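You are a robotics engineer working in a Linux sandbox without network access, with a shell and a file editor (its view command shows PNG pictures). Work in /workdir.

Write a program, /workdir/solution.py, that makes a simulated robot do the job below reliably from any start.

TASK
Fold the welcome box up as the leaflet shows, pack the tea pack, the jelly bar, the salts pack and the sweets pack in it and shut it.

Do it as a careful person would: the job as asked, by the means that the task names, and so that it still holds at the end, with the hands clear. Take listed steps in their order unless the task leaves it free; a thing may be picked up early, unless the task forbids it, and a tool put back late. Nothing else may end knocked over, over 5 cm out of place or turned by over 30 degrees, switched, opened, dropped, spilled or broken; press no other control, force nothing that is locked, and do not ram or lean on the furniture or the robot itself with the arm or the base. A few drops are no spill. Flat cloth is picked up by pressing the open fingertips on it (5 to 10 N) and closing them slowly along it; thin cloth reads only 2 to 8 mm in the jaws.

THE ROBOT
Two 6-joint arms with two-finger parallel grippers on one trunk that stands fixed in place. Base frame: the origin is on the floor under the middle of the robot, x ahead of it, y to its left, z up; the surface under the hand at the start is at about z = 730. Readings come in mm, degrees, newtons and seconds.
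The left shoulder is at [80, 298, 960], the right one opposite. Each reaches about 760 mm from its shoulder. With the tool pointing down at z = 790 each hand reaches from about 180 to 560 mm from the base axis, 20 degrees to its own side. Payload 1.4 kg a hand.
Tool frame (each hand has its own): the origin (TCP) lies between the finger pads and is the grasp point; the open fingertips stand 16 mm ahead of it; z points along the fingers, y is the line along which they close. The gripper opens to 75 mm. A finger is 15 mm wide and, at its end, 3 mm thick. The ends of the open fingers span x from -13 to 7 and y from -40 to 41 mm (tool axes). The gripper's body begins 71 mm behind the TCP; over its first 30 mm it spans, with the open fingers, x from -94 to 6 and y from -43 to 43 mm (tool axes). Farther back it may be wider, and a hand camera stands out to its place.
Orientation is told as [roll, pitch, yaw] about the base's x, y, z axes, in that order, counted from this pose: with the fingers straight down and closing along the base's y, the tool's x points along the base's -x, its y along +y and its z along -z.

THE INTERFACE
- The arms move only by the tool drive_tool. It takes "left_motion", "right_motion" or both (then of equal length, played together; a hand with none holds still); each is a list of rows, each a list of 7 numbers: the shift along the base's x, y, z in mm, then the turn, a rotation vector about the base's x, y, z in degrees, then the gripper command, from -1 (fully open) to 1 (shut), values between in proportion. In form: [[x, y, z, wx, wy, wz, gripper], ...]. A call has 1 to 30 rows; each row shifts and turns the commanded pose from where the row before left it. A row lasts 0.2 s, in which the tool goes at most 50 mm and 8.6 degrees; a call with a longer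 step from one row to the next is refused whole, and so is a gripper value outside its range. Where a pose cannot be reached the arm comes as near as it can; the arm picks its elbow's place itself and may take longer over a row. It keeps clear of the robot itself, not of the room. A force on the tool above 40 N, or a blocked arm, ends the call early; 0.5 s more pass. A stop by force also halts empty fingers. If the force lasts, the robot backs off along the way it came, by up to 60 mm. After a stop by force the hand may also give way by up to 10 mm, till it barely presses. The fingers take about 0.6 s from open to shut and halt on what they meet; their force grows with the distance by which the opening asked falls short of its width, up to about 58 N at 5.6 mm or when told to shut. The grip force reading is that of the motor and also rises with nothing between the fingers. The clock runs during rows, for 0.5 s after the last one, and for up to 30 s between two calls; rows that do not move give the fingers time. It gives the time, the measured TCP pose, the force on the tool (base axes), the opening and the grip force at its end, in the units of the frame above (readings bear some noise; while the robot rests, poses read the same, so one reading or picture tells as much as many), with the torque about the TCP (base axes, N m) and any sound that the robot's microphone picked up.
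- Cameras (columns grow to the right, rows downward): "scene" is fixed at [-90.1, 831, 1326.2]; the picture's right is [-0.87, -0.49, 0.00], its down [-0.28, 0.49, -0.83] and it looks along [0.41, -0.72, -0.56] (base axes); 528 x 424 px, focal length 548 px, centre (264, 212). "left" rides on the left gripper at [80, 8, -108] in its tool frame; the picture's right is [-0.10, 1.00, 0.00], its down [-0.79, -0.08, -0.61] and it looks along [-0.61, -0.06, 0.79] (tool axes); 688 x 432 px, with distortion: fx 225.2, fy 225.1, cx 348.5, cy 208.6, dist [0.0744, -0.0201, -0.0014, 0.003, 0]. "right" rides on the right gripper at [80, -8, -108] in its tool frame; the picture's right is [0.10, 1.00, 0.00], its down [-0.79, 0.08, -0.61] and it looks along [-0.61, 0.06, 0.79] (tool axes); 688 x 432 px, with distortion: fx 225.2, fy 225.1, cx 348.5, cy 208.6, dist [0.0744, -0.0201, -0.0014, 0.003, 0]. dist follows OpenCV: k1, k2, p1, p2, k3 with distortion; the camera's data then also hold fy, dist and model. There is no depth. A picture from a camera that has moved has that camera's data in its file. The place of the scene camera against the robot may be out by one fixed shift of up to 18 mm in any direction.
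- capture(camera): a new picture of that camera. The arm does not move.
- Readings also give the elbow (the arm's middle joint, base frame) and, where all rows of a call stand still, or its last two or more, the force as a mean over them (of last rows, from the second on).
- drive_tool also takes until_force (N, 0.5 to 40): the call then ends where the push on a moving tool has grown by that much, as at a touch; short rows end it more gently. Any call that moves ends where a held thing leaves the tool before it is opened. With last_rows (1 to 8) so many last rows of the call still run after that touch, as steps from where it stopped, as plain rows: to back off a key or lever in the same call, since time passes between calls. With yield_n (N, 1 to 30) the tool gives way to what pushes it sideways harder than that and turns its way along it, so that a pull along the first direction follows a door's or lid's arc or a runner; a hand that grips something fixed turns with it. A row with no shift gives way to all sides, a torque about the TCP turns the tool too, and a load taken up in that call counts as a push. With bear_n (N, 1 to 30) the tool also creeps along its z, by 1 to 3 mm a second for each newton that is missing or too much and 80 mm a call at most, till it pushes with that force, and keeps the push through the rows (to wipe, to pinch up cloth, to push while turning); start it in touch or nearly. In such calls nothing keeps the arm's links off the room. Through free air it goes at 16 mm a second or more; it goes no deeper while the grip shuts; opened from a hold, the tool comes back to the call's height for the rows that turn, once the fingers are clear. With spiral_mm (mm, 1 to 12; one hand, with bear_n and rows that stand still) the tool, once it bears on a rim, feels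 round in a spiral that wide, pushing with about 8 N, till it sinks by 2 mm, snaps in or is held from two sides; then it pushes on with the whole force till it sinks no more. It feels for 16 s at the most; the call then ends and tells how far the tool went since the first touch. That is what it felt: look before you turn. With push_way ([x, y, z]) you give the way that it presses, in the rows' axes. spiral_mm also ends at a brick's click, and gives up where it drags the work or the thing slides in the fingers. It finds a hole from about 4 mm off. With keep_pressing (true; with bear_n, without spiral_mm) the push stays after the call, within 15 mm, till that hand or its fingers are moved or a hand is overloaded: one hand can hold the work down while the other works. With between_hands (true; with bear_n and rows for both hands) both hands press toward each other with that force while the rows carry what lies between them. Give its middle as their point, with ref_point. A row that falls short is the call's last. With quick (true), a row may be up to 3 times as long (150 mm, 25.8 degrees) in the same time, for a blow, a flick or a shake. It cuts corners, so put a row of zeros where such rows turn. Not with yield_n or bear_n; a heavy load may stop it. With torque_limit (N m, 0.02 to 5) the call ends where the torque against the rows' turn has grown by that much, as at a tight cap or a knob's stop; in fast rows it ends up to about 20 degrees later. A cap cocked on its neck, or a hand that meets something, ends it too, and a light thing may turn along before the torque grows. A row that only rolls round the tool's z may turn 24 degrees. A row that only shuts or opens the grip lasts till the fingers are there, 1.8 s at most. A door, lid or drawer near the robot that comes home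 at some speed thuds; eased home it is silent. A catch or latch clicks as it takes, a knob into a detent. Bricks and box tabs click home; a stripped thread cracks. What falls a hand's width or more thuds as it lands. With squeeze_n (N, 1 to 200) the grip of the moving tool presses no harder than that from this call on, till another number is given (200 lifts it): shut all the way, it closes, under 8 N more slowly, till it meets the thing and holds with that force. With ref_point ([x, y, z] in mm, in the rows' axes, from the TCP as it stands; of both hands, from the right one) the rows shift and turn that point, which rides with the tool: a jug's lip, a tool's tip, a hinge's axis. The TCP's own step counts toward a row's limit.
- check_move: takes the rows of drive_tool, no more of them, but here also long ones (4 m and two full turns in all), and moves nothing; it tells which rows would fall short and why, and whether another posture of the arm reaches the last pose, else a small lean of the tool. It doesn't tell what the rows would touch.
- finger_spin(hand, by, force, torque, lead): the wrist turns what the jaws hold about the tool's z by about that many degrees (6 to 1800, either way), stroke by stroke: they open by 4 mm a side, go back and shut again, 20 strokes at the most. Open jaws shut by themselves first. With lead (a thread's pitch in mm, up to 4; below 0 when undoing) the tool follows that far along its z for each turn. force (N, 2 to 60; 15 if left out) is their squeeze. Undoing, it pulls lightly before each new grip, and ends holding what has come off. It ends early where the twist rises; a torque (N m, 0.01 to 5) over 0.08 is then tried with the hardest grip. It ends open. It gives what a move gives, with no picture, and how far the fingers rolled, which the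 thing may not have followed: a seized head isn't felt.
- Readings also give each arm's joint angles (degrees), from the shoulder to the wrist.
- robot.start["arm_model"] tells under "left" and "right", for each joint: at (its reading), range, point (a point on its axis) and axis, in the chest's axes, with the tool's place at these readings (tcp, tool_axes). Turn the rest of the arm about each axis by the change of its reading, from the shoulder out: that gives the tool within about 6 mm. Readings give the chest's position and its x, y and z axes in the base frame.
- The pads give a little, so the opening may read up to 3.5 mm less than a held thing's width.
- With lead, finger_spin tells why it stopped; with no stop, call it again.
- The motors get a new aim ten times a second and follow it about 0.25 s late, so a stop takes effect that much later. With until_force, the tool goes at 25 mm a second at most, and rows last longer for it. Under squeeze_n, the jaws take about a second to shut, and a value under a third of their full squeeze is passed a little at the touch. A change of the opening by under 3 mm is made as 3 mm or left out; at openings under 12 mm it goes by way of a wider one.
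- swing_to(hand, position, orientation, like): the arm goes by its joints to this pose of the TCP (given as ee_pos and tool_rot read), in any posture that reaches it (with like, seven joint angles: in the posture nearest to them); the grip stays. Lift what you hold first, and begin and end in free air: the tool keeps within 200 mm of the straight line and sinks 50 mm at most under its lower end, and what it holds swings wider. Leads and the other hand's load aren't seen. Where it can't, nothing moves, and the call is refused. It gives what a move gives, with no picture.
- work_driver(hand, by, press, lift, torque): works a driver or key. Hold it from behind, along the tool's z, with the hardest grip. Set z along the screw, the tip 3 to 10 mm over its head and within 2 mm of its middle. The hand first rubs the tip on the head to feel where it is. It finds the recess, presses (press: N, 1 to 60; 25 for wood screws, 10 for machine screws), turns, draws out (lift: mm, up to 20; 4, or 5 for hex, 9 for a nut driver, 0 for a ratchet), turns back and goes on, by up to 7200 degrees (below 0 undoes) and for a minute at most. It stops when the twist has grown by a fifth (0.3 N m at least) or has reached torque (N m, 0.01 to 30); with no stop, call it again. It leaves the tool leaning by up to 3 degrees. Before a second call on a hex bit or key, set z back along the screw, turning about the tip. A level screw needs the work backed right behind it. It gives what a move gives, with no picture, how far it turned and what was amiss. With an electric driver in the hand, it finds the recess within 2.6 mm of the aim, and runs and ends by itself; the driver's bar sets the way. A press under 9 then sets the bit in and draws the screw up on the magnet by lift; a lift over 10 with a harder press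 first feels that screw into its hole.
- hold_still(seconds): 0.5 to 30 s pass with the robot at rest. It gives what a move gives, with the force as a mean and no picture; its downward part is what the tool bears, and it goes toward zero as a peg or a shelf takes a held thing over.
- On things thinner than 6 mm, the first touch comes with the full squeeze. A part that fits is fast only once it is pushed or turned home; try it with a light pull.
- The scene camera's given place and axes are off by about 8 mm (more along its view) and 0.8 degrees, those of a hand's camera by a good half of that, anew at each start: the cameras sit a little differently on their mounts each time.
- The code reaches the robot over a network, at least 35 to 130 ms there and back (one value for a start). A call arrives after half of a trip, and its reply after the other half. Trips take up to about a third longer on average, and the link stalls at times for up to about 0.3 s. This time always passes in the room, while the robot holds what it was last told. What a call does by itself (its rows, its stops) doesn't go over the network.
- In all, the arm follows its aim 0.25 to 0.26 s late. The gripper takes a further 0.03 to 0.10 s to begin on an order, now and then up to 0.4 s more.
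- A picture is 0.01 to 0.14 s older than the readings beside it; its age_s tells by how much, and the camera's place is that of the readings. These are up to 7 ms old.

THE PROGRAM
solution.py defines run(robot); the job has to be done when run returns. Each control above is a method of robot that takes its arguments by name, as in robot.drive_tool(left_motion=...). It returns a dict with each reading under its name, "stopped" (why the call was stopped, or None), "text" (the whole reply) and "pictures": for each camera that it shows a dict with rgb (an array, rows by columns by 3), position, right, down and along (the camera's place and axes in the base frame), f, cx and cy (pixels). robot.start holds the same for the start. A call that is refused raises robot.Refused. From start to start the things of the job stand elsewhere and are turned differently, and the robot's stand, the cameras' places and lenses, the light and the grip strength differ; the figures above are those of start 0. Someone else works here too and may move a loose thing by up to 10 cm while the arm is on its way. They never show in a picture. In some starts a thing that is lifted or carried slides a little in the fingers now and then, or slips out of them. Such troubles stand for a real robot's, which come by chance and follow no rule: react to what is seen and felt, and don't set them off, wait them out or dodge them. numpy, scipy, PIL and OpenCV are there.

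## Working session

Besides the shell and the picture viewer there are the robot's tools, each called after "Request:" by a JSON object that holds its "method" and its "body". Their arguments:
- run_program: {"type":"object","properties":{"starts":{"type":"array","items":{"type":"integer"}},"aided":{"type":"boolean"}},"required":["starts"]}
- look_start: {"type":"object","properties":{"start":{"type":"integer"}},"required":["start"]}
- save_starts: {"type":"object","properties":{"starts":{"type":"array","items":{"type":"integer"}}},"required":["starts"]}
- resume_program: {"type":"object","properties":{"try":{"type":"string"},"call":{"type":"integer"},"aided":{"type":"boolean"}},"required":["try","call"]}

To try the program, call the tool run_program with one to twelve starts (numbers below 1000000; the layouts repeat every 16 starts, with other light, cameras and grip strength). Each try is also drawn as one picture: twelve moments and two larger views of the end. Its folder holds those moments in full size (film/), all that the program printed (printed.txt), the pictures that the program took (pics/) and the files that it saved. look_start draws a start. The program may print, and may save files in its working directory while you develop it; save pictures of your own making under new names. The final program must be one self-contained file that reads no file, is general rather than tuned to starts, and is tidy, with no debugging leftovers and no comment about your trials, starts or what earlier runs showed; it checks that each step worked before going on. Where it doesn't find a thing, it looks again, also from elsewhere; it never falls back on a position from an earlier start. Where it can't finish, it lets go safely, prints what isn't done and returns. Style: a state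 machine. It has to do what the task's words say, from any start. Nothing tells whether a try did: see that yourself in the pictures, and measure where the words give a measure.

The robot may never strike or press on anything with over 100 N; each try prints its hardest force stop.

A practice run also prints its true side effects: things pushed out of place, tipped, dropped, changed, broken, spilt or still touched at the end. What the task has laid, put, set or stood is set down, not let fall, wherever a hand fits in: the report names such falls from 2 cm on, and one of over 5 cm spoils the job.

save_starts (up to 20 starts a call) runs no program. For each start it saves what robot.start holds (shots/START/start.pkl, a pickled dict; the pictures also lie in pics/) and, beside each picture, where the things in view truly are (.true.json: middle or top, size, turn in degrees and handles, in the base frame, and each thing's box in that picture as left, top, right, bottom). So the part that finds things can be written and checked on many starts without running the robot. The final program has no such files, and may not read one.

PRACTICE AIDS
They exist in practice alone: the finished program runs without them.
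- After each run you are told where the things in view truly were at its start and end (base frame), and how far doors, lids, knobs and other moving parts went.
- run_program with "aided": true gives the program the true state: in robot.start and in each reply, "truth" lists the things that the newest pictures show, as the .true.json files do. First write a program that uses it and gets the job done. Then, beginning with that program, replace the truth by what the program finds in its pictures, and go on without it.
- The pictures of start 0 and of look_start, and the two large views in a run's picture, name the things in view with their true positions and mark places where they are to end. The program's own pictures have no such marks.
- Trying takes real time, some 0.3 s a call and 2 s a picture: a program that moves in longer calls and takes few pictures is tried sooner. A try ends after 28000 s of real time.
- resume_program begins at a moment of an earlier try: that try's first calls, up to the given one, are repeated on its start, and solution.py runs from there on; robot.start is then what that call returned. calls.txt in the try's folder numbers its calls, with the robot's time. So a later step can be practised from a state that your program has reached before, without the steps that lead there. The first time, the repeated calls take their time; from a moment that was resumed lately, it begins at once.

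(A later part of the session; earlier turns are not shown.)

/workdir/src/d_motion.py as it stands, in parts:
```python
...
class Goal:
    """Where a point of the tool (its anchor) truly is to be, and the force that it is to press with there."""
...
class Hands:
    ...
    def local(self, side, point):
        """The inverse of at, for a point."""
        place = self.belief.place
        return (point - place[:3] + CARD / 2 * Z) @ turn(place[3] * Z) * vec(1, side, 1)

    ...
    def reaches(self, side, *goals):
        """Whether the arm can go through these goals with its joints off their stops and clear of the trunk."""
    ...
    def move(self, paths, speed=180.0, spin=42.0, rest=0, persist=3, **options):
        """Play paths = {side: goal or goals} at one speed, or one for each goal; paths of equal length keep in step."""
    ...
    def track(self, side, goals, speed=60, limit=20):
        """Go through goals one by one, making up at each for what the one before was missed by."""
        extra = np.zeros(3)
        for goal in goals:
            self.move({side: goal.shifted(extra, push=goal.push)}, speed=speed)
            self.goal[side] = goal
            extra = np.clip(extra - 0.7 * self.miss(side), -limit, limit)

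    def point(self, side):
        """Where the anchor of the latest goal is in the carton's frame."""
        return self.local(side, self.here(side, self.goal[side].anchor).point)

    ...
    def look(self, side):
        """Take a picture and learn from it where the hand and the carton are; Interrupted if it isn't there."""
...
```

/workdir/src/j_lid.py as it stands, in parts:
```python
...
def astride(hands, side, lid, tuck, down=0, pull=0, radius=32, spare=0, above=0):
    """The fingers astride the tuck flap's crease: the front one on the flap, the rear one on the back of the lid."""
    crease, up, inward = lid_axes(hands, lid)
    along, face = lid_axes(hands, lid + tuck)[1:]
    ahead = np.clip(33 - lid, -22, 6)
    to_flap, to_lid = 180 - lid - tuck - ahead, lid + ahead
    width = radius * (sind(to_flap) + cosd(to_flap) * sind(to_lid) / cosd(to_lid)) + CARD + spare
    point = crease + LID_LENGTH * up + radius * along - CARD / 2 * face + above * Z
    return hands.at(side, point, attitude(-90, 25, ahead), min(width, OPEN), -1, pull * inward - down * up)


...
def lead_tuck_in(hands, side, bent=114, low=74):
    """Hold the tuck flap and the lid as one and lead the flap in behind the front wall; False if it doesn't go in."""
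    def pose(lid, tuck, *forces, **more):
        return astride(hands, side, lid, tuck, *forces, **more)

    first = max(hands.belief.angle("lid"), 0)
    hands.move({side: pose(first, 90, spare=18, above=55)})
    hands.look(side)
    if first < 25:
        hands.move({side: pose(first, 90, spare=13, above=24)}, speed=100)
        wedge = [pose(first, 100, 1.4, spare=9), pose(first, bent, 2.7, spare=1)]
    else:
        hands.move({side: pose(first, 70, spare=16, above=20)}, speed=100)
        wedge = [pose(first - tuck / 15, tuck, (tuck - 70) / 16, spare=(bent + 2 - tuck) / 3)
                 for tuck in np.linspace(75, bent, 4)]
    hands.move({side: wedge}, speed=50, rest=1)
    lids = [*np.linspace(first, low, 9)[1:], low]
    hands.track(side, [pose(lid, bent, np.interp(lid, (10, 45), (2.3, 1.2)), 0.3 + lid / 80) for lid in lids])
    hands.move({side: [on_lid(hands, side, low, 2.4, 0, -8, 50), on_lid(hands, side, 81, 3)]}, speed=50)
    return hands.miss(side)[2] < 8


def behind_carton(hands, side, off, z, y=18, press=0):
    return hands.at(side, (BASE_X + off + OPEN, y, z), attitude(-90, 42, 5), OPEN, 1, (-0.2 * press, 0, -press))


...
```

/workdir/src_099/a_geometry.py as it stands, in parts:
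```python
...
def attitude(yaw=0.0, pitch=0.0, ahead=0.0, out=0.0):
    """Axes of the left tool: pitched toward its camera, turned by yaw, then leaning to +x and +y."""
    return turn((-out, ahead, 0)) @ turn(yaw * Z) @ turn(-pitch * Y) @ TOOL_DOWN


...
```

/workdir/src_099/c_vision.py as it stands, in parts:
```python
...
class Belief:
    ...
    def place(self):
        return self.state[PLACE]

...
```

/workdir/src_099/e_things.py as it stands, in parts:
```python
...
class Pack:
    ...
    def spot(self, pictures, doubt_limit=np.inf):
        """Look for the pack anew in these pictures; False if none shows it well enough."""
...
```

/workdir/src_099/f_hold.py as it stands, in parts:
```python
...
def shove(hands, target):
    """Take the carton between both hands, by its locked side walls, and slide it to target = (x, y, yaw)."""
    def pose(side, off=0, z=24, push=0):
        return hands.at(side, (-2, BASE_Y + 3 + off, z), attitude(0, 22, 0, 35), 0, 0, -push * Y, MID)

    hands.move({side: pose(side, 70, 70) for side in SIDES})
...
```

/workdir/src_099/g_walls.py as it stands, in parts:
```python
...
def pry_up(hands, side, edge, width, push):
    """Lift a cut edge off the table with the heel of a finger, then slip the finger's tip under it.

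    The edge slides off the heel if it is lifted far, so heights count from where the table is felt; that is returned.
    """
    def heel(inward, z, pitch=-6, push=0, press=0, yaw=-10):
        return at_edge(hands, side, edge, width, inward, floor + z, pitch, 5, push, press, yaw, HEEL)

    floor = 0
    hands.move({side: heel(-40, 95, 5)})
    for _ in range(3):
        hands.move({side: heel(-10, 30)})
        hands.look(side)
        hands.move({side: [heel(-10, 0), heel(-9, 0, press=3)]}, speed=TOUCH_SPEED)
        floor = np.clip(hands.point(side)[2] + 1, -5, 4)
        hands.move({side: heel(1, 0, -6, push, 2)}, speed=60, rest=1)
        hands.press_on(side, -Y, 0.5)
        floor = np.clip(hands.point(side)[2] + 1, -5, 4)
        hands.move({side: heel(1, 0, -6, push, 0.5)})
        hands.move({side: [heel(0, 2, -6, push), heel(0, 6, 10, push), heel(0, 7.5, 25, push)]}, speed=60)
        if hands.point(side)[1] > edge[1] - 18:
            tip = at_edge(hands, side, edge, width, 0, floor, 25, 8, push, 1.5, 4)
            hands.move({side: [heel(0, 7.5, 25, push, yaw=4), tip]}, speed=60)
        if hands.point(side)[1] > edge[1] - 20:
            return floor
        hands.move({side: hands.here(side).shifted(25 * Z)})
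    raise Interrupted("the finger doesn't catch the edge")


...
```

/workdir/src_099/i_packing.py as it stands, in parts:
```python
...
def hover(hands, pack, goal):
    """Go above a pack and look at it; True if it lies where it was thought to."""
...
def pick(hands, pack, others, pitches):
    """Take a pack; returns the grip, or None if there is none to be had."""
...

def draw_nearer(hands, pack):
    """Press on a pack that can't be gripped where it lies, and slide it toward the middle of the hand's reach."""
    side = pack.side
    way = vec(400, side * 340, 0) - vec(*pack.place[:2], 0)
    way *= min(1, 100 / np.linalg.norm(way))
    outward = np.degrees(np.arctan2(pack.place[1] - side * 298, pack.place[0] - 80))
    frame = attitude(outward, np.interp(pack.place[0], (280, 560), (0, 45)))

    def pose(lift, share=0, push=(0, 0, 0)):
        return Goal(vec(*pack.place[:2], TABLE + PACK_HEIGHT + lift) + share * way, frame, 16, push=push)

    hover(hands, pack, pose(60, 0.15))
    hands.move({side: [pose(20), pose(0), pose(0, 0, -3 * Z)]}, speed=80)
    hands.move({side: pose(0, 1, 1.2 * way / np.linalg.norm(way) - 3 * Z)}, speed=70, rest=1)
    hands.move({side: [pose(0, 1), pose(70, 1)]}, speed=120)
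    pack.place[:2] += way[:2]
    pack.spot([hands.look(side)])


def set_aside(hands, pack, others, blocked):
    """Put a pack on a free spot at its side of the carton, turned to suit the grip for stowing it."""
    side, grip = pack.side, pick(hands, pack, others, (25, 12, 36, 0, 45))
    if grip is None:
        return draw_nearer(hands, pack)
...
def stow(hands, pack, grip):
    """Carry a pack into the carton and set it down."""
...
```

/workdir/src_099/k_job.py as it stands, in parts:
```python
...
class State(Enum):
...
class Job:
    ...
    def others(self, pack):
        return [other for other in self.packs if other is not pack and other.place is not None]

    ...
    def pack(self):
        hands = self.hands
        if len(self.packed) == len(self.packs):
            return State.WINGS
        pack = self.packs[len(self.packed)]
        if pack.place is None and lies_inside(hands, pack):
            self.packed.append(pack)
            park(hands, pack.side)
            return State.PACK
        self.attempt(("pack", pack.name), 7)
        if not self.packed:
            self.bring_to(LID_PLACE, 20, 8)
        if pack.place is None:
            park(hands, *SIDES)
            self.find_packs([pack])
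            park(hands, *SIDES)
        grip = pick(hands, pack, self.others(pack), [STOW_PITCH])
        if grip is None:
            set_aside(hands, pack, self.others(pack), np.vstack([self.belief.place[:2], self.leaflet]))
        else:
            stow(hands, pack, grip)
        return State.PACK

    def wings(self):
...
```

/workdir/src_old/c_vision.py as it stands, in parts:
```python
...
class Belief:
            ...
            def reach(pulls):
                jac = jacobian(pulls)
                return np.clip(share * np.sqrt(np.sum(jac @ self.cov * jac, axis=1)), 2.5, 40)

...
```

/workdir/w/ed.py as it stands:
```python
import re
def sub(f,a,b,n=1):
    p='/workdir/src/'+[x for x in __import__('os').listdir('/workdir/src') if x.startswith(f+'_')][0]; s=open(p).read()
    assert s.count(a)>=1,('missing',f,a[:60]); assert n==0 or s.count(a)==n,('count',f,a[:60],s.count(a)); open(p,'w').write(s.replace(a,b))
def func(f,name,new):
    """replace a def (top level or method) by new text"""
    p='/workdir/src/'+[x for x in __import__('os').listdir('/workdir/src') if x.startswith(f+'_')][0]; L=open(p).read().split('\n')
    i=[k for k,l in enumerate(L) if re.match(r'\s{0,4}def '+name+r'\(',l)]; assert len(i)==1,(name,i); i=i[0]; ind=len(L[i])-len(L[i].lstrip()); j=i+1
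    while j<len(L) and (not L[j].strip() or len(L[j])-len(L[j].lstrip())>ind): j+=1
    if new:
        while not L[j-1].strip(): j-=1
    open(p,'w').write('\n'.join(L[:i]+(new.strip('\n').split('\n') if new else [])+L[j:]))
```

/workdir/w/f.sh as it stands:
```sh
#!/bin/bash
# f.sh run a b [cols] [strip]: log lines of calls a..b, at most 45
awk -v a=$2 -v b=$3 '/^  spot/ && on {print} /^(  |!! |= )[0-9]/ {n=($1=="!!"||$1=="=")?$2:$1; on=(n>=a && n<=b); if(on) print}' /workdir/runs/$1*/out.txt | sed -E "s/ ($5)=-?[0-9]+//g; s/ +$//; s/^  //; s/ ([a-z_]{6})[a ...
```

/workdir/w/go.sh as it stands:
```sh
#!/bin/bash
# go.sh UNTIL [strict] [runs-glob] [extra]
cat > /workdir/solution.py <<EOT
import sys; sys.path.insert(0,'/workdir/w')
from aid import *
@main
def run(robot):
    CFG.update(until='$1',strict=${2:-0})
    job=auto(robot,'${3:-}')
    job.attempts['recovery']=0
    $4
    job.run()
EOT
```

```bash
cd /workdir && python3 - <<'E'
import sys; sys.path.insert(0,'w')
from ed import *
sub('j','attitude(-90, 42, 5), OPEN, 1,','attitude(-90, 45, 8), OPEN, 1,')
sub('j','return hands.at(side, point, attitude(-90, 25, ahead), min(width, OPEN), -1, pull * inward - down * up)',
 '''frame = attitude(-90, np.interp(lid, (0, 30), (31, 25)), ahead)
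    return hands.at(side, point, frame, min(width, OPEN), -1, pull * inward - down * up)''')
sub('j','''    hands.track(side, [pose(lid, bent, np.interp(lid, (10, 45), (2.3, 1.2)), 0.3 + lid / 80) for lid in lids])
''','''    hands.track(side, [pose(lid, bent + np.interp(lid, (15, 45, 65, low), (0, 10, 10, 2)),
                            np.interp(lid, (10, 45), (2.3, 1.8)), 0.3 + lid / 80) for lid in lids])
''')
sub('f','''        return hands.at(side, (-2, BASE_Y + 3 + off, z), attitude(0, 22, 0, 35), 0, 0, -push * Y, MID)
''','''        return hands.at(side, (-8, BASE_Y + 1 + off, z), attitude(-90, 45), 0, 0, -push * Y, HEEL)
''')
sub('f','def pose(side, off=0, z=24, push=0):','def pose(side, off=0, z=28, push=0):')
sub('g','''    for _ in range(3):
        hands.move({side: heel(-10, 30)})''','''    for touch in (3, 7, 7):
        hands.move({side: heel(-10, 30)})''')
sub('g','heel(-9, 0, press=3)]','heel(-9, 0, press=touch)]')
sub('g','np.clip(hands.point(side)[2] + 1, -5, 4)','np.clip(hands.point(side)[2] + 1, -10, 4)',2)
func('i','draw_nearer','''
def draw_nearer(hands, pack):
    """Press on a pack that can't be gripped where it lies, and slide it toward the middle of the hand's reach."""
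    side = pack.side
    way = vec(400, side * 340, 0) - vec(*pack.place[:2], 0)
    way *= min(1, 100 / np.linalg.norm(way))
    outward = np.degrees(np.arctan2(pack.place[1] - side * 298, pack.place[0] - 80))

    def pose(lift, share=0, push=(0, 0, 0)):
        return Goal(vec(*pack.place[:2], TABLE + PACK_HEIGHT + lift) + share * way, frame, 16, push=push)

    def stroke():
        return [pose(0, 0, -3 * Z), pose(0, 1, 1.2 * way / np.linalg.norm(way) - 3 * Z)]

    frame = attitude(-85 * side, 30)
    if pack.place[0] > 450 or not hands.reaches(side, pose(60, 0.15), *stroke(), pose(70, 1)):
        frame = attitude(outward, np.interp(pack.place[0], (280, 560), (0, 45)))
    hover(hands, pack, pose(60, 0.15))
    hands.move({side: [pose(20), pose(0), *stroke()]}, speed=(80, TOUCH_SPEED, 80, 70), rest=1)
    hands.move({side: [pose(0, 1), pose(70, 1)]}, speed=120)
    pack.place[:2] += way[:2]
    pack.spot([hands.look(side)])
''')
sub('k','''        grip = pick(hands, pack, self.others(pack), [STOW_PITCH])
        if grip is None:
            set_aside(hands, pack, self.others(pack), np.vstack([self.belief.place[:2], self.leaflet]))
        else:
            stow(hands, pack, grip)
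        return State.PACK
''','''        if np.all(np.abs(hands.local(LEFT, vec(*pack.place[:2], 0))[:2]) < (BASE_X + 65, BASE_Y + 65)):
            draw_nearer(hands, pack)
        elif grip := pick(hands, pack, self.others(pack), [STOW_PITCH]):
            stow(hands, pack, grip)
        else:
            set_aside(hands, pack, self.others(pack), np.vstack([self.belief.place[:2], self.leaflet]))
        return State.PACK
''')
E
bash w/go.sh DONE 4 099_start77
```

```text
(no output)
```

Request:
{"method": "resume_program", "body": {"try": "099_start77", "call": 510, "aided": true}}

```text
start 77: the program ran to its end; ended at 889 s after 52 calls; force stops 0; side effects: none; picture: runs/101_start77/film.png
truly, at the start (base frame, mm): welcome box middle [361.0, -5.0, 731.0], turned -91.0 degrees; tea pack middle [442.0, 287.0, 738.0], turned -10.0 degrees; welcome box inside top [365.0, -6.0, 732.0], turned -91.0 degrees; jelly bar middle [342.0, 247.0, 738.0], turned -78.0 degrees; salts pack middle [350.0, -344.0, 738.0], turned 119.0 degrees; sweets pack middle [513.0, -325.0, 738.0], turned 50.0 degrees; welcome box left front ear middle [280.0, 111.0, 731.0], turned to -0.0 degrees (shut 90.0, open 0.0); welcome box left outer wall middle [363.0, 116.0, 731.0], turned to -0.0 degrees (shut 90.0, open 0.0); welcome box left wall top middle [363.0, 147.0, 731.0], turned to 0.0 degrees (shut 90.0, open 0.0); welcome box left inner wall middle [364.0, 178.0, 731.0], turned to 0.0 degrees (shut 90.0, open 0.0); welcome box right front ear middle [276.0, -120.0, 731.0], turned to -0.0 degrees (shut 90.0, open 0.0); welcome box front wall middle [277.0, -4.0, 731.0], turned to 0.0 degrees (shut 90.0, open 0.0); welcome box right outer wall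 middle [359.0, -127.0, 731.0], turned to -0.0 degrees (shut 90.0, open 0.0); welcome box left back ear middle [446.0, 109.0, 731.0], turned to 0.0 degrees (shut 90.0, open 0.0); welcome box right wall top middle [358.0, -158.0, 731.0], turned to 0.0 degrees (shut 90.0, open 0.0); welcome box right inner wall middle [358.0, -189.0, 731.0], turned to 0.0 degrees (shut 90.0, open 0.0)
truly, at the end (base frame, mm): welcome box right outer wall middle [353.0, -99.0, 760.0], turned to 89.5 degrees (shut 90.0, open 0.0); welcome box right wall top middle [353.0, -96.0, 788.0], turned to 89.5 degrees (shut 90.0, open 0.0); welcome box left outer wall middle [342.0, 88.0, 760.0], turned to 89.5 degrees (shut 90.0, open 0.0); welcome box right inner wall middle [352.0, -93.0, 760.0], turned to 89.8 degrees (shut 90.0, open 0.0); welcome box left wall top middle [342.0, 86.0, 788.0], turned to 88.4 degrees (shut 90.0, open 0.0); welcome box left inner wall middle [342.0, 83.0, 760.0], turned to 90.9 degrees (shut 90.0, open 0.0); welcome box right lid wing middle [352.0, -88.0, 765.0], turned to 96.1 degrees (shut 90.0, open 0.0); welcome box tuck flap middle [293.0, -8.0, 758.0], turned to 88.0 degrees (shut 90.0, open 0.0); welcome box front wall middle [291.0, -8.0, 759.0], turned to 89.3 degrees (shut 90.0, open 0.0); welcome box lid middle [348.0, -5.0, 786.0], turned to 91.5 degrees (shut 90.0, open 0.0)
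truly, parts that move: welcome box left front ear turns from 90 (shut) to 0 (open) degrees: -0 at the start, -1.2 to 147.9 on the way, 89.5 at the end; welcome box left outer wall turns from 90 (shut) to 0 (open) degrees: -0 at the start, -0 to 90.5 on the way, 89.5 at the end; welcome box left wall top turns from 90 (shut) to 0 (open) degrees: 0 at the start, -0.2 to 101 on the way, 88.4 at the end; welcome box left inner wall turns from 90 (shut) to 0 (open) degrees: 0 at the start, 0 to 106.5 on the way, 90.9 at the end; welcome box right front ear turns from 90 (shut) to 0 (open) degrees: -0 at the start, -5.9 to 146.1 on the way, 89.5 at the end; welcome box front wall turns from 90 (shut) to 0 (open) degrees: 0 at the start, 0 to 143.2 on the way, 89.3 at the end; welcome box right outer wall turns from 90 (shut) to 0 (open) degrees: -0 at the start, -0 to 90.5 on the way, 89.5 at the end; welcome box left back ear turns from 90 (shut) to 0 (open) degrees: 0 at the start, -4.7 to 141 on the way, 89.5 at the end
```

```bash
cd /workdir && E=1 N=40 bash w/f.sh 101 510 600 150 'LLW|RLW|[LR][FB]E|[LR]OW|[LR]WT|[LR]IW|FW|BW' | grep -vE 'park|inspec|gauge'; bash w/go.sh WINGS 4 099_start33
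```

```text
515 shove:106 l(4 176 79) e(8 15 9) F(-1 0 0) w54.6 | r(6 161 68) e(13 7 -2) F(0 0 0) w55.0 B(345 1 0)13
!! 515 shove:106  (-1 0 0) (0 0 0) row 1 (row 1: the arm would meet the robot's body; short by 8.0 mm and 8.0 degrees)
516 withdr:131 l(-19 184 89) e(0 0 0) F(1 0 0) B(345 1 0)13
517 withdr:133 l(-23 216 131) e(-1 0 -1) F(0 -1 -1) B(345 1 0)13
518 withdr:131 r(-16 170 74) e(0 1 0) F(0 1 0) B(345 1 0)13
519 withdr:133 r(-31 205 131) e(-1 0 -2) F(-1 0 0) B(345 1 0)13
= 521 review 0.82  err (-5 3 2) TF~65/nan LLW~96/94 RLW~95/96
524 shove:106 l(-10 165 69) e(-2 1 -1) F(0 0 -1) | r(-10 164 69) e(-2 0 -1) F(1 0 0) B(345 1 0)13
525 shove:108 look l d (-2 -1 -1) err (-5 4 1)
526 shove:108 look r d (-1 3 0) err (-5 2 1)
527 shove:109 l(-6 90 33) e(3 -4 5) F(0 2 0) | r(-9 89 29) e(-2 4 1) F(0 -2 0) B(345 2 0)13
528 shove:111 l(-10 89 31) e(-2 -4 3) F(0 2 0) | r(-6 90 30) e(2 4 2) F(1 -2 -1) B(359 -2 0)2
529 shove:112 l(-11 164 48) e(-3 0 -2) F(-1 0 0) | r(-10 163 48) e(-2 1 -2) F(-1 1 1) B(359 -2 0)2
= 531 review 0.88  err (-2 3 1)
534 back_u:144 l(155 18 61) e(-2 0 1) F(0 0 1) w73.0 B(359 -2 0)2 TF=62
535 back_u:145 look l d (2 2 2) err (-1 2 1)
536 back_u:146 l(140 18 -2) e(-1 0 -2) F(2 0 7) w73.1 B(357 -2 0)3
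537 lid:401 r(-11 151 233) e(-1 -1 -2) F(0 0 -1) w50.8 B(357 -2 0)3
538 lead_t:121 r(16 1 222) e(-4 -1 -1) F(-3 -1 0) w50.8 B(357 -2 0)3 TF=62
539 lead_t:122 look r d (2 0 -2) err (-1 0 2)
540 lead_t:124 r(17 0 188) e(-3 0 -3) F(-1 -1 0) w46.8 B(357 -2 0)3 TF=62
541 lead_t:130 r(19 1 151) e(-3 -1 -3) F(0 1 2) w32.1 B(357 -2 0)3 LID=4 TF=115
542 lead_t:132 r(7 0 146) e(0 0 -2) F(1 -1 2) w32.2 B(357 -2 0)3 LID=9 TF=116
543 lead_t:132 r(-2 0 141) e(5 1 2) F(1 0 2) w32.3 B(357 -2 0)3 LID=15 TF=117
544 lead_t:132 r(-14 -1 128) e(6 2 2) F(1 0 2) w35.5 B(357 -2 0)3 LID=24 TF=120
545 lead_t:132 r(-26 -1 114) e(5 3 2) F(0 0 1) w32.4 B(356 -3 0)2 LID=37 TF=127
546 lead_t:132 r(-33 -1 101) e(4 4 3) F(-1 -1 4) w32.4 B(356 -3 0)2 LID=48 TF=127
547 lead_t:132 r(-39 -1 86) e(3 4 3) F(-1 0 2) w32.5 B(356 -3 0)2 LID=57 TF=126
548 lead_t:132 r(-41 -1 73) e(4 5 6) F(-1 -1 2) w37.7 B(359 -2 0)2 LID=65 TF=121
549 lead_t:132 r(-47 0 53) e(3 4 5) F(-1 1 1) w49.3 B(359 -3 0)2 LID=76 TF=113
550 lead_t:132 r(-46 0 54) e(3 4 5) F(0 0 1) w49.3 B(359 -3 0)2 LID=76 TF=112
551 lead_t:134 r(-17 1 64) e(-4 -2 -4) F(0 -1 1) w67.6 B(347 -5 0)3 LID=85 TF=94
552 press_:156 r(-19 5 55) e(-5 -5 0) F(-1 -2 20) w67.4 B(347 -5 0)3 LID=92 TF=88
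553 leave_:161 r(-21 5 76) e(-2 0 -4) F(1 1 0) w67.5 B(347 -5 0)3 LID=92 TF=88
554 leave_:162 r(-12 149 233) e(-2 0 -2) F(1 -1 1) w49.5 B(347 -5 0)3 LID=92
555 leave_:152 l(149 171 106) e(-4 0 -4) F(0 0 0) w73.0 B(347 -5 0)3 LID=92
```

Request:
{"method": "resume_program", "body": {"try": "099_start33", "call": 497, "aided": true}}

```text
start 33: the program ran to its end; ended at 776 s after 32 calls; force stops 0; side effects: none; picture: runs/102_start33/film.png
truly, at the start (base frame, mm): welcome box middle [313.0, 71.0, 731.0], turned -112.0 degrees; tea pack middle [283.0, 348.0, 738.0], turned 120.0 degrees; welcome box inside top [317.0, 70.0, 732.0], turned -112.0 degrees; jelly bar middle [399.0, 442.0, 738.0], turned -157.0 degrees; salts pack middle [315.0, -234.0, 738.0], turned -178.0 degrees; sweets pack middle [516.0, -223.0, 738.0], turned 165.0 degrees; welcome box right outer wall middle [269.0, -42.0, 731.0], turned to -0.0 degrees (shut 90.0, open 0.0); welcome box right wall top middle [257.0, -71.0, 731.0], turned to 0.0 degrees (shut 90.0, open 0.0); welcome box left inner wall middle [380.0, 241.0, 731.0], turned to 0.0 degrees (shut 90.0, open 0.0); welcome box right inner wall middle [246.0, -99.0, 731.0], turned to 0.0 degrees (shut 90.0, open 0.0); welcome box right back ear middle [348.0, -67.0, 731.0], turned to 0.0 degrees (shut 90.0, open 0.0); welcome box right front ear middle [194.0, -6.0, 731.0], turned to -0.0 degrees (shut 90.0, open 0.0); welcome box left wall top middle [369.0, 213.0, 731.0], turned to 0.0 degrees (shut 90.0, open 0.0); welcome box left outer wall middle [358.0, 185.0, 731.0], turned to -0.0 degrees (shut 90.0, open 0.0); welcome box back wall middle [392.0, 40.0, 731.0], turned to -0.0 degrees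 (shut 90.0, open 0.0); welcome box left front ear middle [278.0, 209.0, 731.0], turned to -0.0 degrees (shut 90.0, open 0.0)
truly, at the end (base frame, mm): welcome box middle [366.0, 8.0, 731.0], turned -91.0 degrees; tea pack middle [368.0, 46.0, 740.0], turned 179.0 degrees; welcome box inside top [370.0, 8.0, 732.0], turned -91.0 degrees; jelly bar middle [371.0, 44.0, 757.0], turned -180.0 degrees; salts pack middle [367.0, -30.0, 740.0], turned -180.0 degrees; sweets pack middle [368.0, -31.0, 757.0], turned -179.0 degrees; welcome box left lid wing middle [425.0, 114.0, 845.0], turned to -0.9 degrees (shut 90.0, open 0.0); welcome box right lid wing middle [429.0, -98.0, 845.0], turned to -18.5 degrees (shut 90.0, open 0.0); welcome box left wall top middle [367.0, 99.0, 788.0], turned to 88.8 degrees (shut 90.0, open 0.0); welcome box right wall top middle [365.0, -83.0, 788.0], turned to 87.5 degrees (shut 90.0, open 0.0); welcome box left outer wall middle [367.0, 102.0, 760.0], turned to 89.6 degrees (shut 90.0, open 0.0); welcome box right outer wall middle [365.0, -85.0, 760.0], turned to 89.6 degrees (shut 90.0, open 0.0); welcome box left inner wall middle [367.0, 97.0, 760.0], turned to 91.4 degrees (shut 90.0, open 0.0); welcome box right inner wall middle [365.0, -81.0, 760.0], turned to 92.7 degrees (shut 90.0, open 0.0); welcome box left back ear middle [399.0, 99.0, 758.0], turned to 89.5 degrees (shut 90.0, open 0.0); welcome box right back ear middle [397.0, -83.0, 758.0], turned to 89.5 degrees (shut 90.0, open 0.0)
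truly, parts that move: welcome box right outer wall turns from 90 (shut) to 0 (open) degrees: -0 at the start, -0.4 to 90.5 on the way, 89.6 at the end; welcome box right wall top turns from 90 (shut) to 0 (open) degrees: 0 at the start, -0.4 to 95 on the way, 87.5 at the end; welcome box left inner wall turns from 90 (shut) to 0 (open) degrees: 0 at the start, 0 to 109.3 on the way, 91.4 at the end; welcome box right inner wall turns from 90 (shut) to 0 (open) degrees: 0 at the start, 0 to 104.3 on the way, 92.7 at the end; welcome box right back ear turns from 90 (shut) to 0 (open) degrees: 0 at the start, -4.7 to 144.9 on the way, 89.5 at the end; welcome box right front ear turns from 90 (shut) to 0 (open) degrees: -0 at the start, -5.1 to 142.8 on the way, 89.5 at the end; welcome box left wall top turns from 90 (shut) to 0 (open) degrees: 0 at the start, -0.2 to 101.9 on the way, 88.8 at the end; welcome box left outer wall turns from 90 (shut) to 0 (open) degrees: -0 at the start, -0 to 90.5 on the way, 89.6 at the end
```

```bash
cd /workdir && E=1 N=40 bash w/f.sh 102 497 600 130 'LLW|RLW|[LR][FB]E|[LR]OW|[LR]WT|[LR]IW|FW|BW' | grep -vE 'park|inspec|gauge|view_'
```

```text
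498 lies_i:135 r(-2 40 132) e(-2 -2 -4) F(0 1 0) w59.8 B(366 8 0)-1
499 lies_i:136 look r d (2 -2 -1) err (1 -9 -2)
spot swe (347 -128 -2) 2.3 err (-6 -16 -2)
508 hover:46 r(-8 143 77) e(0 0 1) F(0 0 0) w16.2 B(366 8 0)-1
509 hover:47 look r d (2 2 1) err (0 -10 -2) LLW~29/-1
spot swe (348 -120 -3) 1.3 err (-5 -8 -3)
510 draw_n:91 r(17 215 16) e(-2 -1 -1) F(0 0 3) w16.2 B(366 8 0)-1
511 draw_n:92 r(17 213 84) e(-2 1 -2) F(0 0 0) w16.2 B(366 8 0)-1
512 draw_n:94 look r d (0 2 0) err (0 -12 -2) LLW~29/-1
spot swe (368 -216 -2) 0.9 err (-9 -10 -2)
514 hover:46 r(14 212 79) e(0 0 1) F(-1 0 0) w60.3 B(366 8 0)-1
515 hover:47 look r d (1 -2 1) err (0 -11 -2) LLW~29/-1
spot swe (369 -218 -4) 1.0 err (-8 -12 -4)
516 pick:62 r(14 213 33) e(-1 1 1) F(1 0 0) w60.3 B(366 8 0)-1
517 pick:64 r(14 215 9) e(-1 0 1) F(-1 1 1) w60.3 B(366 8 0)-1
518 pick:67 r(14 214 8) e(-1 0 0) F(0 0 0) w35.9 B(366 8 0)-1
519 pick:69 r(11 215 29) e(-5 -1 -3) F(0 0 -1) w35.9 B(366 8 0)-1
520 stow:122 r(-11 201 33) e(-1 -1 -1) F(1 0 -1) w35.9 B(366 8 0)-1
521 stow:123 look r d (-1 -1 0) err (1 -10 -2) LLW~29/-1
522 stow:125 r(-6 40 88) e(-2 -2 1) F(0 -2 0) w35.9 B(366 8 0)-1
523 stow:126 r(1 38 41) e(-1 0 2) F(1 0 0) w35.9 B(366 8 0)-1
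524 stow:127 r(1 38 28) e(-1 0 2) F(0 0 0) w35.9 B(366 8 0)-1
525 stow:129 r(0 38 27) e(-1 0 0) F(0 1 -1) w43.6 B(366 8 0)-1
526 stow:130 r(0 40 109) e(-2 -2 -2) F(0 0 -1) w43.6 B(366 8 0)-1
527 lies_i:135 r(-2 41 133) e(-2 -3 -2) F(0 0 1) w59.7 B(366 8 0)-1
528 lies_i:136 look r d (2 -2 -1) err (0 -10 -2)
```

```bash
cd /workdir && cat w/build.sh && wc -l src/*.py && bash w/build.sh && wc -l solution.py && python -m py_compile solution.py && awk 'length>120' solution.py | wc -l && grep -n -i "truth\|debug\|start [0-9]\|trial\|open(" solution.py | head -20
```

```text
#!/bin/bash
cat /workdir/src/[a-k]_*.py > ${1:-/workdir/solution.py}
   122 src/a_geometry.py
   112 src/b_carton.py
   408 src/c_vision.py
   244 src/d_motion.py
    94 src/e_things.py
   112 src/f_hold.py
   136 src/g_walls.py
   221 src/h_sides.py
   139 src/i_packing.py
   162 src/j_lid.py
   414 src/k_job.py
  2164 total
2164 solution.py
25
546:                        trial = score(guess + move)
547:                        if trial > best:
548:                            best, guess = trial, guess + move
```

```bash
cd /workdir && cat src/k_job.py
```

```text
# ----------------------------------------------------------------------------- the job

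class State(Enum):
    SURVEY = "finding the blank and the packs"
    CLEAR = "clearing the packs from around the blank"
    ALIGN = "sliding the blank into reach"
    BACK_WALL = "folding up the back wall"
    FRONT_WALL = "folding up the front wall"
    EARS = "folding in the ears"
    SIDE_WALLS = "folding up the side walls"
    LOCK = "locking the side walls"
    PACK = "packing"
    WINGS = "folding the lid's wings"
    LID = "shutting the lid"
    DONE = "done"


SURVEY_VIEWS = ((400, 170, 200), 0), ((270, 340, 220), 0), ((450, 320, 190), -90), ((330, 150, 200), -90)
ANY_PLACE = list(product((340, 480), (-100, 40, 180), range(-180, 180, 30)))


class Job:
    """Each state looks at what is believed, does the next piece of its work, checks it and names the next state."""

    def __init__(self, robot):
        self.hands, self.packs = Hands(robot), all_packs()
        self.belief = self.hands.belief
        self.state, self.attempts = State.SURVEY, Counter()
        self.leaflet, self.flat_place = np.zeros((0, 2)), None
        self.locked, self.packed, self.doubled = [], [], False

    def run(self):
        try:
            while self.state is not State.DONE:
                self.step()
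        except Trouble as trouble:
            self.withdraw()
            states = list(State)
            print(f"Gave up: {trouble}. Not done:", "; ".join(state.value for state in states[states.index(self.state):-1]))

    def step(self):
        try:
            self.state = getattr(self, self.state.name.lower())()
        except (Interrupted, self.hands.robot.Refused) as reason:
            print(f"While {self.state.value}: {reason}")
            self.recover()

    def attempt(self, what, limit):
        self.attempts[what] += 1
        if self.attempts[what] > limit:
            raise Trouble(f"{self.state.value} didn't work")

    # -- looking

    def inspect(self, *creases):
        """With both hands clear, find the carton and these folds anew."""
        hands = self.hands
        for view in (parked, beside):
            hands.move({side: view(hands, side, 60) for side in SIDES})
            x, y, _, yaw = self.belief.place
            near = list(product(x + vec(-60, 0, 60), y + vec(-60, 0, 60), yaw + vec(-20, 0, 20)))
            if hands.review([hands.picture(side) for side in SIDES], creases, near):
                break
        else:
            if not hands.review(self.view_from(*SURVEY_VIEWS[1]), [*creases, "back", "front", "lid"], ANY_PLACE):
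                raise Trouble("the carton can't be made out")
        park(hands, *SIDES)

    def gauge_lid(self):
        """The angle of the nearly shut lid; from low at its side, each camera sees its far edge against the table."""
        hands = self.hands
        hands.move({side: hands.at(side, (-45, 185, 32), attitude(-40), 60) for side in SIDES})
        self.belief.expect("lid", 86, 4)
        self.belief.expect("tuck", 104, 0.5)
        for side in SIDES:
            hands.look(side)
        return self.angle("lid")

    def view_from(self, point, yaw):
        self.hands.move({side: Goal(point * vec(1, side, 1) + TABLE * Z, attitude(side * yaw), 0) for side in SIDES})
        return [self.hands.picture(side) for side in SIDES]

    def find_packs(self, packs):
        for view in SURVEY_VIEWS[1:]:
            if any(pack.place is None for pack in packs):
                pictures = self.view_from(*view)
                for pack in packs:
                    pack.spot(pictures)
        if any(pack.place is None for pack in packs):
            raise Trouble("a pack can't be found")

    def angle(self, crease):
        return self.belief.angle(crease)

    def others(self, pack):
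        return [other for other in self.packs if other is not pack and other.place is not None]

    def is_near(self, target, shift, twist):
        x, y, _, yaw = self.belief.place
        return np.hypot(x - target[0], y - target[1]) < shift and abs(wrap(yaw - target[2])) < twist

    def bring_to(self, target, shift=18, twist=7):
        """Slide the part-folded carton to where the hands can work on it."""
        hands = self.hands
        for _ in range(3):
            if self.is_near(target, shift, twist):
                break
            if len(self.locked) == 2:
                shove(hands, target)
            else:
                flat = [side for side in SIDES if self.angle(("outer", side)) < 10 > self.angle(("inner", side))]
                slide(hands, target, [spot for spot in SIDE_SPOTS if np.sign(spot[1]) in flat] + BASE_SPOTS)
            self.inspect()

    # -- going wrong

    def withdraw(self):
        """Set down what is carried, let go and bring both hands clear."""
        hands = self.hands
        for side in SIDES:
            for back in (25, 0):
                try:
                    width = hands.arms[side].width
                    if hands.laden(side) and self.state in (State.CLEAR, State.PACK):
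                        goal = hands.here(side, PAD)
                        hands.move({side: goal.shifted((TABLE + PACK_HEIGHT / 2 - goal.point[2]) * Z)}, speed=60, rest=1)
                    width = 0 if width < 0.5 else min(OPEN, width + (10 if self.state is State.PACK else 60))
                    goal = hands.here(side).shifted(width=width)
                    hands.move({side: goal}, rest=1, squeeze_n=200)
                    goal = goal.shifted(10 * Z - back * goal.frame[:, 2] + (25 - back) / 5 * X)
                    hands.move({side: [goal, goal.shifted(max(TABLE + 130 - goal.point[2], 10) * Z + side * 20 * Y)]}, speed=90)
                    break
                except (Interrupted, hands.robot.Refused):
                    continue

    def recover(self):
        self.attempt("recovery", 20)
        self.withdraw()
        self.count_clicks()
        try:
            if self.state in (State.SURVEY, State.CLEAR, State.ALIGN):
                self.state = State.SURVEY
            else:
                self.inspect(*self.loose_creases())
        except (Interrupted, self.hands.robot.Refused):
            self.recover()

    def loose_creases(self):
        """The folds that the present state may have changed."""
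        def pairs(*names):
            return [(name, side) for name in names for side in SIDES]

        if self.state is State.BACK_WALL:
            return ["back", *pairs("back ear", "wing")]
        if self.state in (State.FRONT_WALL, State.EARS):
            return ["back", "front", *pairs("front ear", "back ear", "wing")]
        if self.state in (State.SIDE_WALLS, State.LOCK):
            return ["back", "front", *(crease for crease in pairs("outer", "top", "inner") if crease[1] not in self.locked)]
        return ["lid", "tuck", *pairs("wing")]

    # -- the states

    def survey(self):
        self.attempt("survey", 8)
        found = False
        for pack in self.packs:
            pack.place, pack.doubt = None, np.inf
        for index, view in enumerate(SURVEY_VIEWS):
            if index > 1 and found and all(pack.doubt < 5 for pack in self.packs):
                break
            pictures = self.view_from(*view)
            self.belief.note_floor(pictures)
            if found:
                self.hands.review(pictures)
            else:
                self.belief.loosen(100, 90)
                found = self.hands.review(pictures, (), ANY_PLACE, needed=0.5)
            self.leaflet = np.vstack([self.leaflet, *map(leaflet_points, pictures)])
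            for pack in self.packs:
                pack.spot(pictures, pack.doubt)
        if not found:
            return State.SURVEY
        near = self.leaflet[np.abs(self.leaflet[:, 1]) < 295]
        room = np.min(near[:, 0] - np.sqrt(295 ** 2 - near[:, 1] ** 2), initial=380)
        self.flat_place = vec(np.clip(room, 300, 358), 0, 4)
        return State.CLEAR

    def swept(self):
        """Points of the table that the blank passes over, or where the hands work."""
        outline, start = np.vstack([EDGE_POINT[::3], *OUTLINES]), self.belief.place[[0, 1, 3]]
        shift, twist = self.flat_place[:2] - start[:2], wrap(self.flat_place[2] - start[2])
        shares = [(share, share * (abs(twist) <= 30)) for share in np.linspace(0, 1, 6)] + [(1, share) for share in np.linspace(0, 1, 12)]
        points = [(outline @ turn((start[2] + turned * twist) * Z).T)[:, :2] + start[:2] + shifted * shift for shifted, turned in shares]
        return np.vstack(points + [np.array(list(product(range(190, 531, 20), range(-250, 251, 20))))])

    def clear(self):
        self.find_packs(self.packs)
        blocked = self.swept()
        for pack in self.packs:
            if pack.distance(blocked) < 22:
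                self.attempt(("clear", pack.name), 5)
                set_aside(self.hands, pack, self.others(pack), np.vstack([blocked, self.leaflet]))
                self.hands.room = TRUNK_ROOM
                return State.CLEAR
        return State.ALIGN

    def align(self):
        hands = self.hands
        if not self.is_near(self.flat_place, 16, 6):
            self.attempt("align", 9)
            hands.move({side: hands.here(side).shifted(max(TABLE + 110 - hands.here(side).point[2], 0) * Z) for side in SIDES})
            slide(hands, self.flat_place, FLAT_SPOTS)
            x, y, _, yaw = self.belief.place
            near = list(product(x + vec(-50, 0, 50), y + vec(-50, 0, 50), yaw + vec(-30, 0, 30)))
            return State.ALIGN if hands.review(self.view_from((340, 170, 180), 0), (), near, 0.45) else State.SURVEY
        for point, frame in (((0, 130, 150), attitude()), ((0, 135, 70), attitude(-90, 0, 0, 15)), ((10, 95, 50), attitude(0, 25, 0, 20))):
            point += max(350 - self.belief.place[0], 0) * X
            hands.move({side: hands.at(side, point, frame, OPEN) for side in SIDES})
            for side in SIDES:
                hands.look(side)
        park(hands, *SIDES)
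        return State.BACK_WALL

    def working_hand(self, what):
        return LEFT if self.attempts[what] in (3, 4) else RIGHT

    def back_wall(self):
        hands, wall = self.hands, self.angle("back")
        if wall > 66:
            return State.FRONT_WALL
        self.attempt("back wall", 5)
        side = self.working_hand("back wall")
        if wall < 22:
            x = max(self.flat_place[0] - 30 * (1 - self.attempts["back wall"] % 2), 300)
            self.bring_to(vec(x, 0, -4 * side), 20, 10)
            lift_by_ear(hands, side, BACK, 44)
            wall, ear = 42, 33
        else:
            ear = self.angle(("back ear", side))
            pinch_ear(hands, side, BACK, wall, ear)
        bend_over(hands, side, BACK, wall, ear, vec(395, 0, -18 * side), vec(393, 0, 16))
        self.inspect("back", ("back ear", side), ("wing", side))
        return State.BACK_WALL

    def front_wall(self):
        hands, wall = self.hands, self.angle("front")
        if wall > 68:
            return State.EARS
        self.attempt("front wall", 6)
        side = RIGHT
        if wall < 30:
            self.bring_to(vec(394, 0, 18), 18, 6)
            tip_up_front(hands, side)
        else:
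            self.bring_to(vec(408, 0, -3), 22, 9)
            wall, ear = wall + 8, self.angle(("front ear", side))
            pinch_ear(hands, side, FRONT, wall, ear)
            bend_over(hands, side, FRONT, wall, ear, vec(365, 0, -12), vec(355, 0, 4))
        self.inspect("front", "back", ("front ear", side))
        return State.FRONT_WALL

    def ears(self):
        hands = self.hands
        for side in (RIGHT, LEFT):
            ends = [end for end in (BACK, FRONT) if self.angle((EAR_NAME[end], side)) < 62]
            if ends:
                self.attempt(("ears", side), 4)
                self.bring_to(HOME)
                hold_down(hands, -side)
                hands.look(side)
                for end in ends:
                    fold_ear(hands, side, end)
                park(hands, side)
                let_go(hands, -side)
                self.inspect("back", "front", *((name, side) for name in EAR_NAME.values()))
                return State.EARS
        return State.SIDE_WALLS

    def side_walls(self):
        hands = self.hands
        for side in (LEFT, RIGHT):
            if self.angle(("outer", side)) < 22:
                self.attempt(("side wall", side), 4)
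                self.bring_to(HOME, 22, 9)
                hold_down(hands, -side, out=4)
                raise_side(hands, side)
                park(hands, side)
                let_go(hands, -side)
                self.inspect(("outer", side), "back", "front")
                return State.SIDE_WALLS
        return State.LOCK

    def lock(self):
        hands = self.hands
        if len(self.locked) == 2:
            return State.PACK
        side = self.side_to_lock
        self.bring_to(HOME + 6 * X, 25, 11)
        self.attempt(("lock", side), 6)
        if self.angle(("outer", side)) > 80 and self.doubled:
            grip_side_wall(hands, side, 30, 14)
            stroke_down(hands, side, 16, 23, 30)
        else:
            self.hold_for_locking(-side)
            if self.angle(("outer", side)) < 22:
                raise_side(hands, side)
            hands.clicks = 0
            self.doubled = roll_side(hands, side) and pinch_flat(hands, side)
            if self.doubled:
                for crease, angle in (("outer", 90), ("top", 84), ("inner", 96)):
                    self.belief.expect((crease, side), angle, 3)
                stroke_down(hands, side, 12, 18, 24)
            release_pinch(hands, -side)
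        self.count_clicks()
        release_pinch(hands, side)
        self.inspect(*self.loose_creases())
        return State.LOCK

    @property
    def side_to_lock(self):
        return LEFT if self.locked else RIGHT

    def hold_for_locking(self, side):
        """The ears are low enough to be covered only while the front and back walls stand upright."""
        hands = self.hands
        if self.locked:
            clamp_side_wall(hands, side)
            hands.look(-side)
            return
        if self.angle("front") > 77 and self.angle("back") > 72:
            stand_back(hands, side)
        else:
            stand_front(hands, -side)
            stand_back(hands, side)
            release_front(hands, -side)
        true_up_back(hands, side)

    def count_clicks(self):
        """A side wall is locked once both of its tabs have clicked."""
        if self.state is State.LOCK and self.hands.clicks >= 2:
            for crease in ("outer", "top", "inner", "front ear", "back ear"):
                self.belief.expect((crease, self.side_to_lock), 90, 1)
            self.locked.append(self.side_to_lock)
            self.hands.clicks, self.doubled = 0, False

    def pack(self):
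        hands = self.hands
        if len(self.packed) == len(self.packs):
            return State.WINGS
        pack = self.packs[len(self.packed)]
        if pack.place is None and lies_inside(hands, pack):
            self.packed.append(pack)
            park(hands, pack.side)
            return State.PACK
        self.attempt(("pack", pack.name), 7)
        if not self.packed:
            self.bring_to(LID_PLACE, 20, 8)
        if pack.place is None:
            park(hands, *SIDES)
            self.find_packs([pack])
            park(hands, *SIDES)
        if np.all(np.abs(hands.local(LEFT, vec(*pack.place[:2], 0))[:2]) < (BASE_X + 65, BASE_Y + 65)):
            draw_nearer(hands, pack)
        elif grip := pick(hands, pack, self.others(pack), [STOW_PITCH]):
            stow(hands, pack, grip)
        else:
            set_aside(hands, pack, self.others(pack), np.vstack([self.belief.place[:2], self.leaflet]))
        return State.PACK

    def wings(self):
        hands, wings = self.hands, [("wing", side) for side in SIDES]
        least = min(map(self.angle, wings))
        if least > 87 and self.angle("tuck") > 52:
            return State.LID
        self.attempt("wings", 8)
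        self.bring_to(LID_PLACE, 26, 10)
        if least < 40:
            roll_wings(hands)
        elif least <= 87:
            flatten_wings(hands, 164 + 2 * max(self.attempts["wings"] - 2, 0))
        else:
            fold_tuck(hands, RIGHT)
        self.inspect("lid", "tuck", *wings)
        return State.WINGS

    def lid(self):
        hands, side = self.hands, RIGHT
        if self.angle("lid") > 68 and self.gauge_lid() > 86.5:
            return State.DONE
        self.attempt("lid", 6)
        if self.angle("lid") > 68:
            hands.move({side: [over_lid(hands, side), on_lid(hands, side, self.angle("lid"), off=25)]})
            tucked = True
            press_lid(hands, side)
            leave_lid(hands, side)
        else:
            self.bring_to(LID_PLACE, 26, 10)
            back_up(hands, -side)
            hands.move({side: over_lid(hands, side)})
            tucked = lead_tuck_in(hands, side)
            if tucked:
                press_lid(hands, side)
            leave_lid(hands, side)
            leave_back(hands, -side)
        self.belief.expect("lid", 88 if tucked else 45, 6)
        self.belief.expect("tuck", 92 if tucked else 64, 6)
        self.inspect("lid", "tuck")
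        return State.LID


def run(robot):
    Job(robot).run()
```

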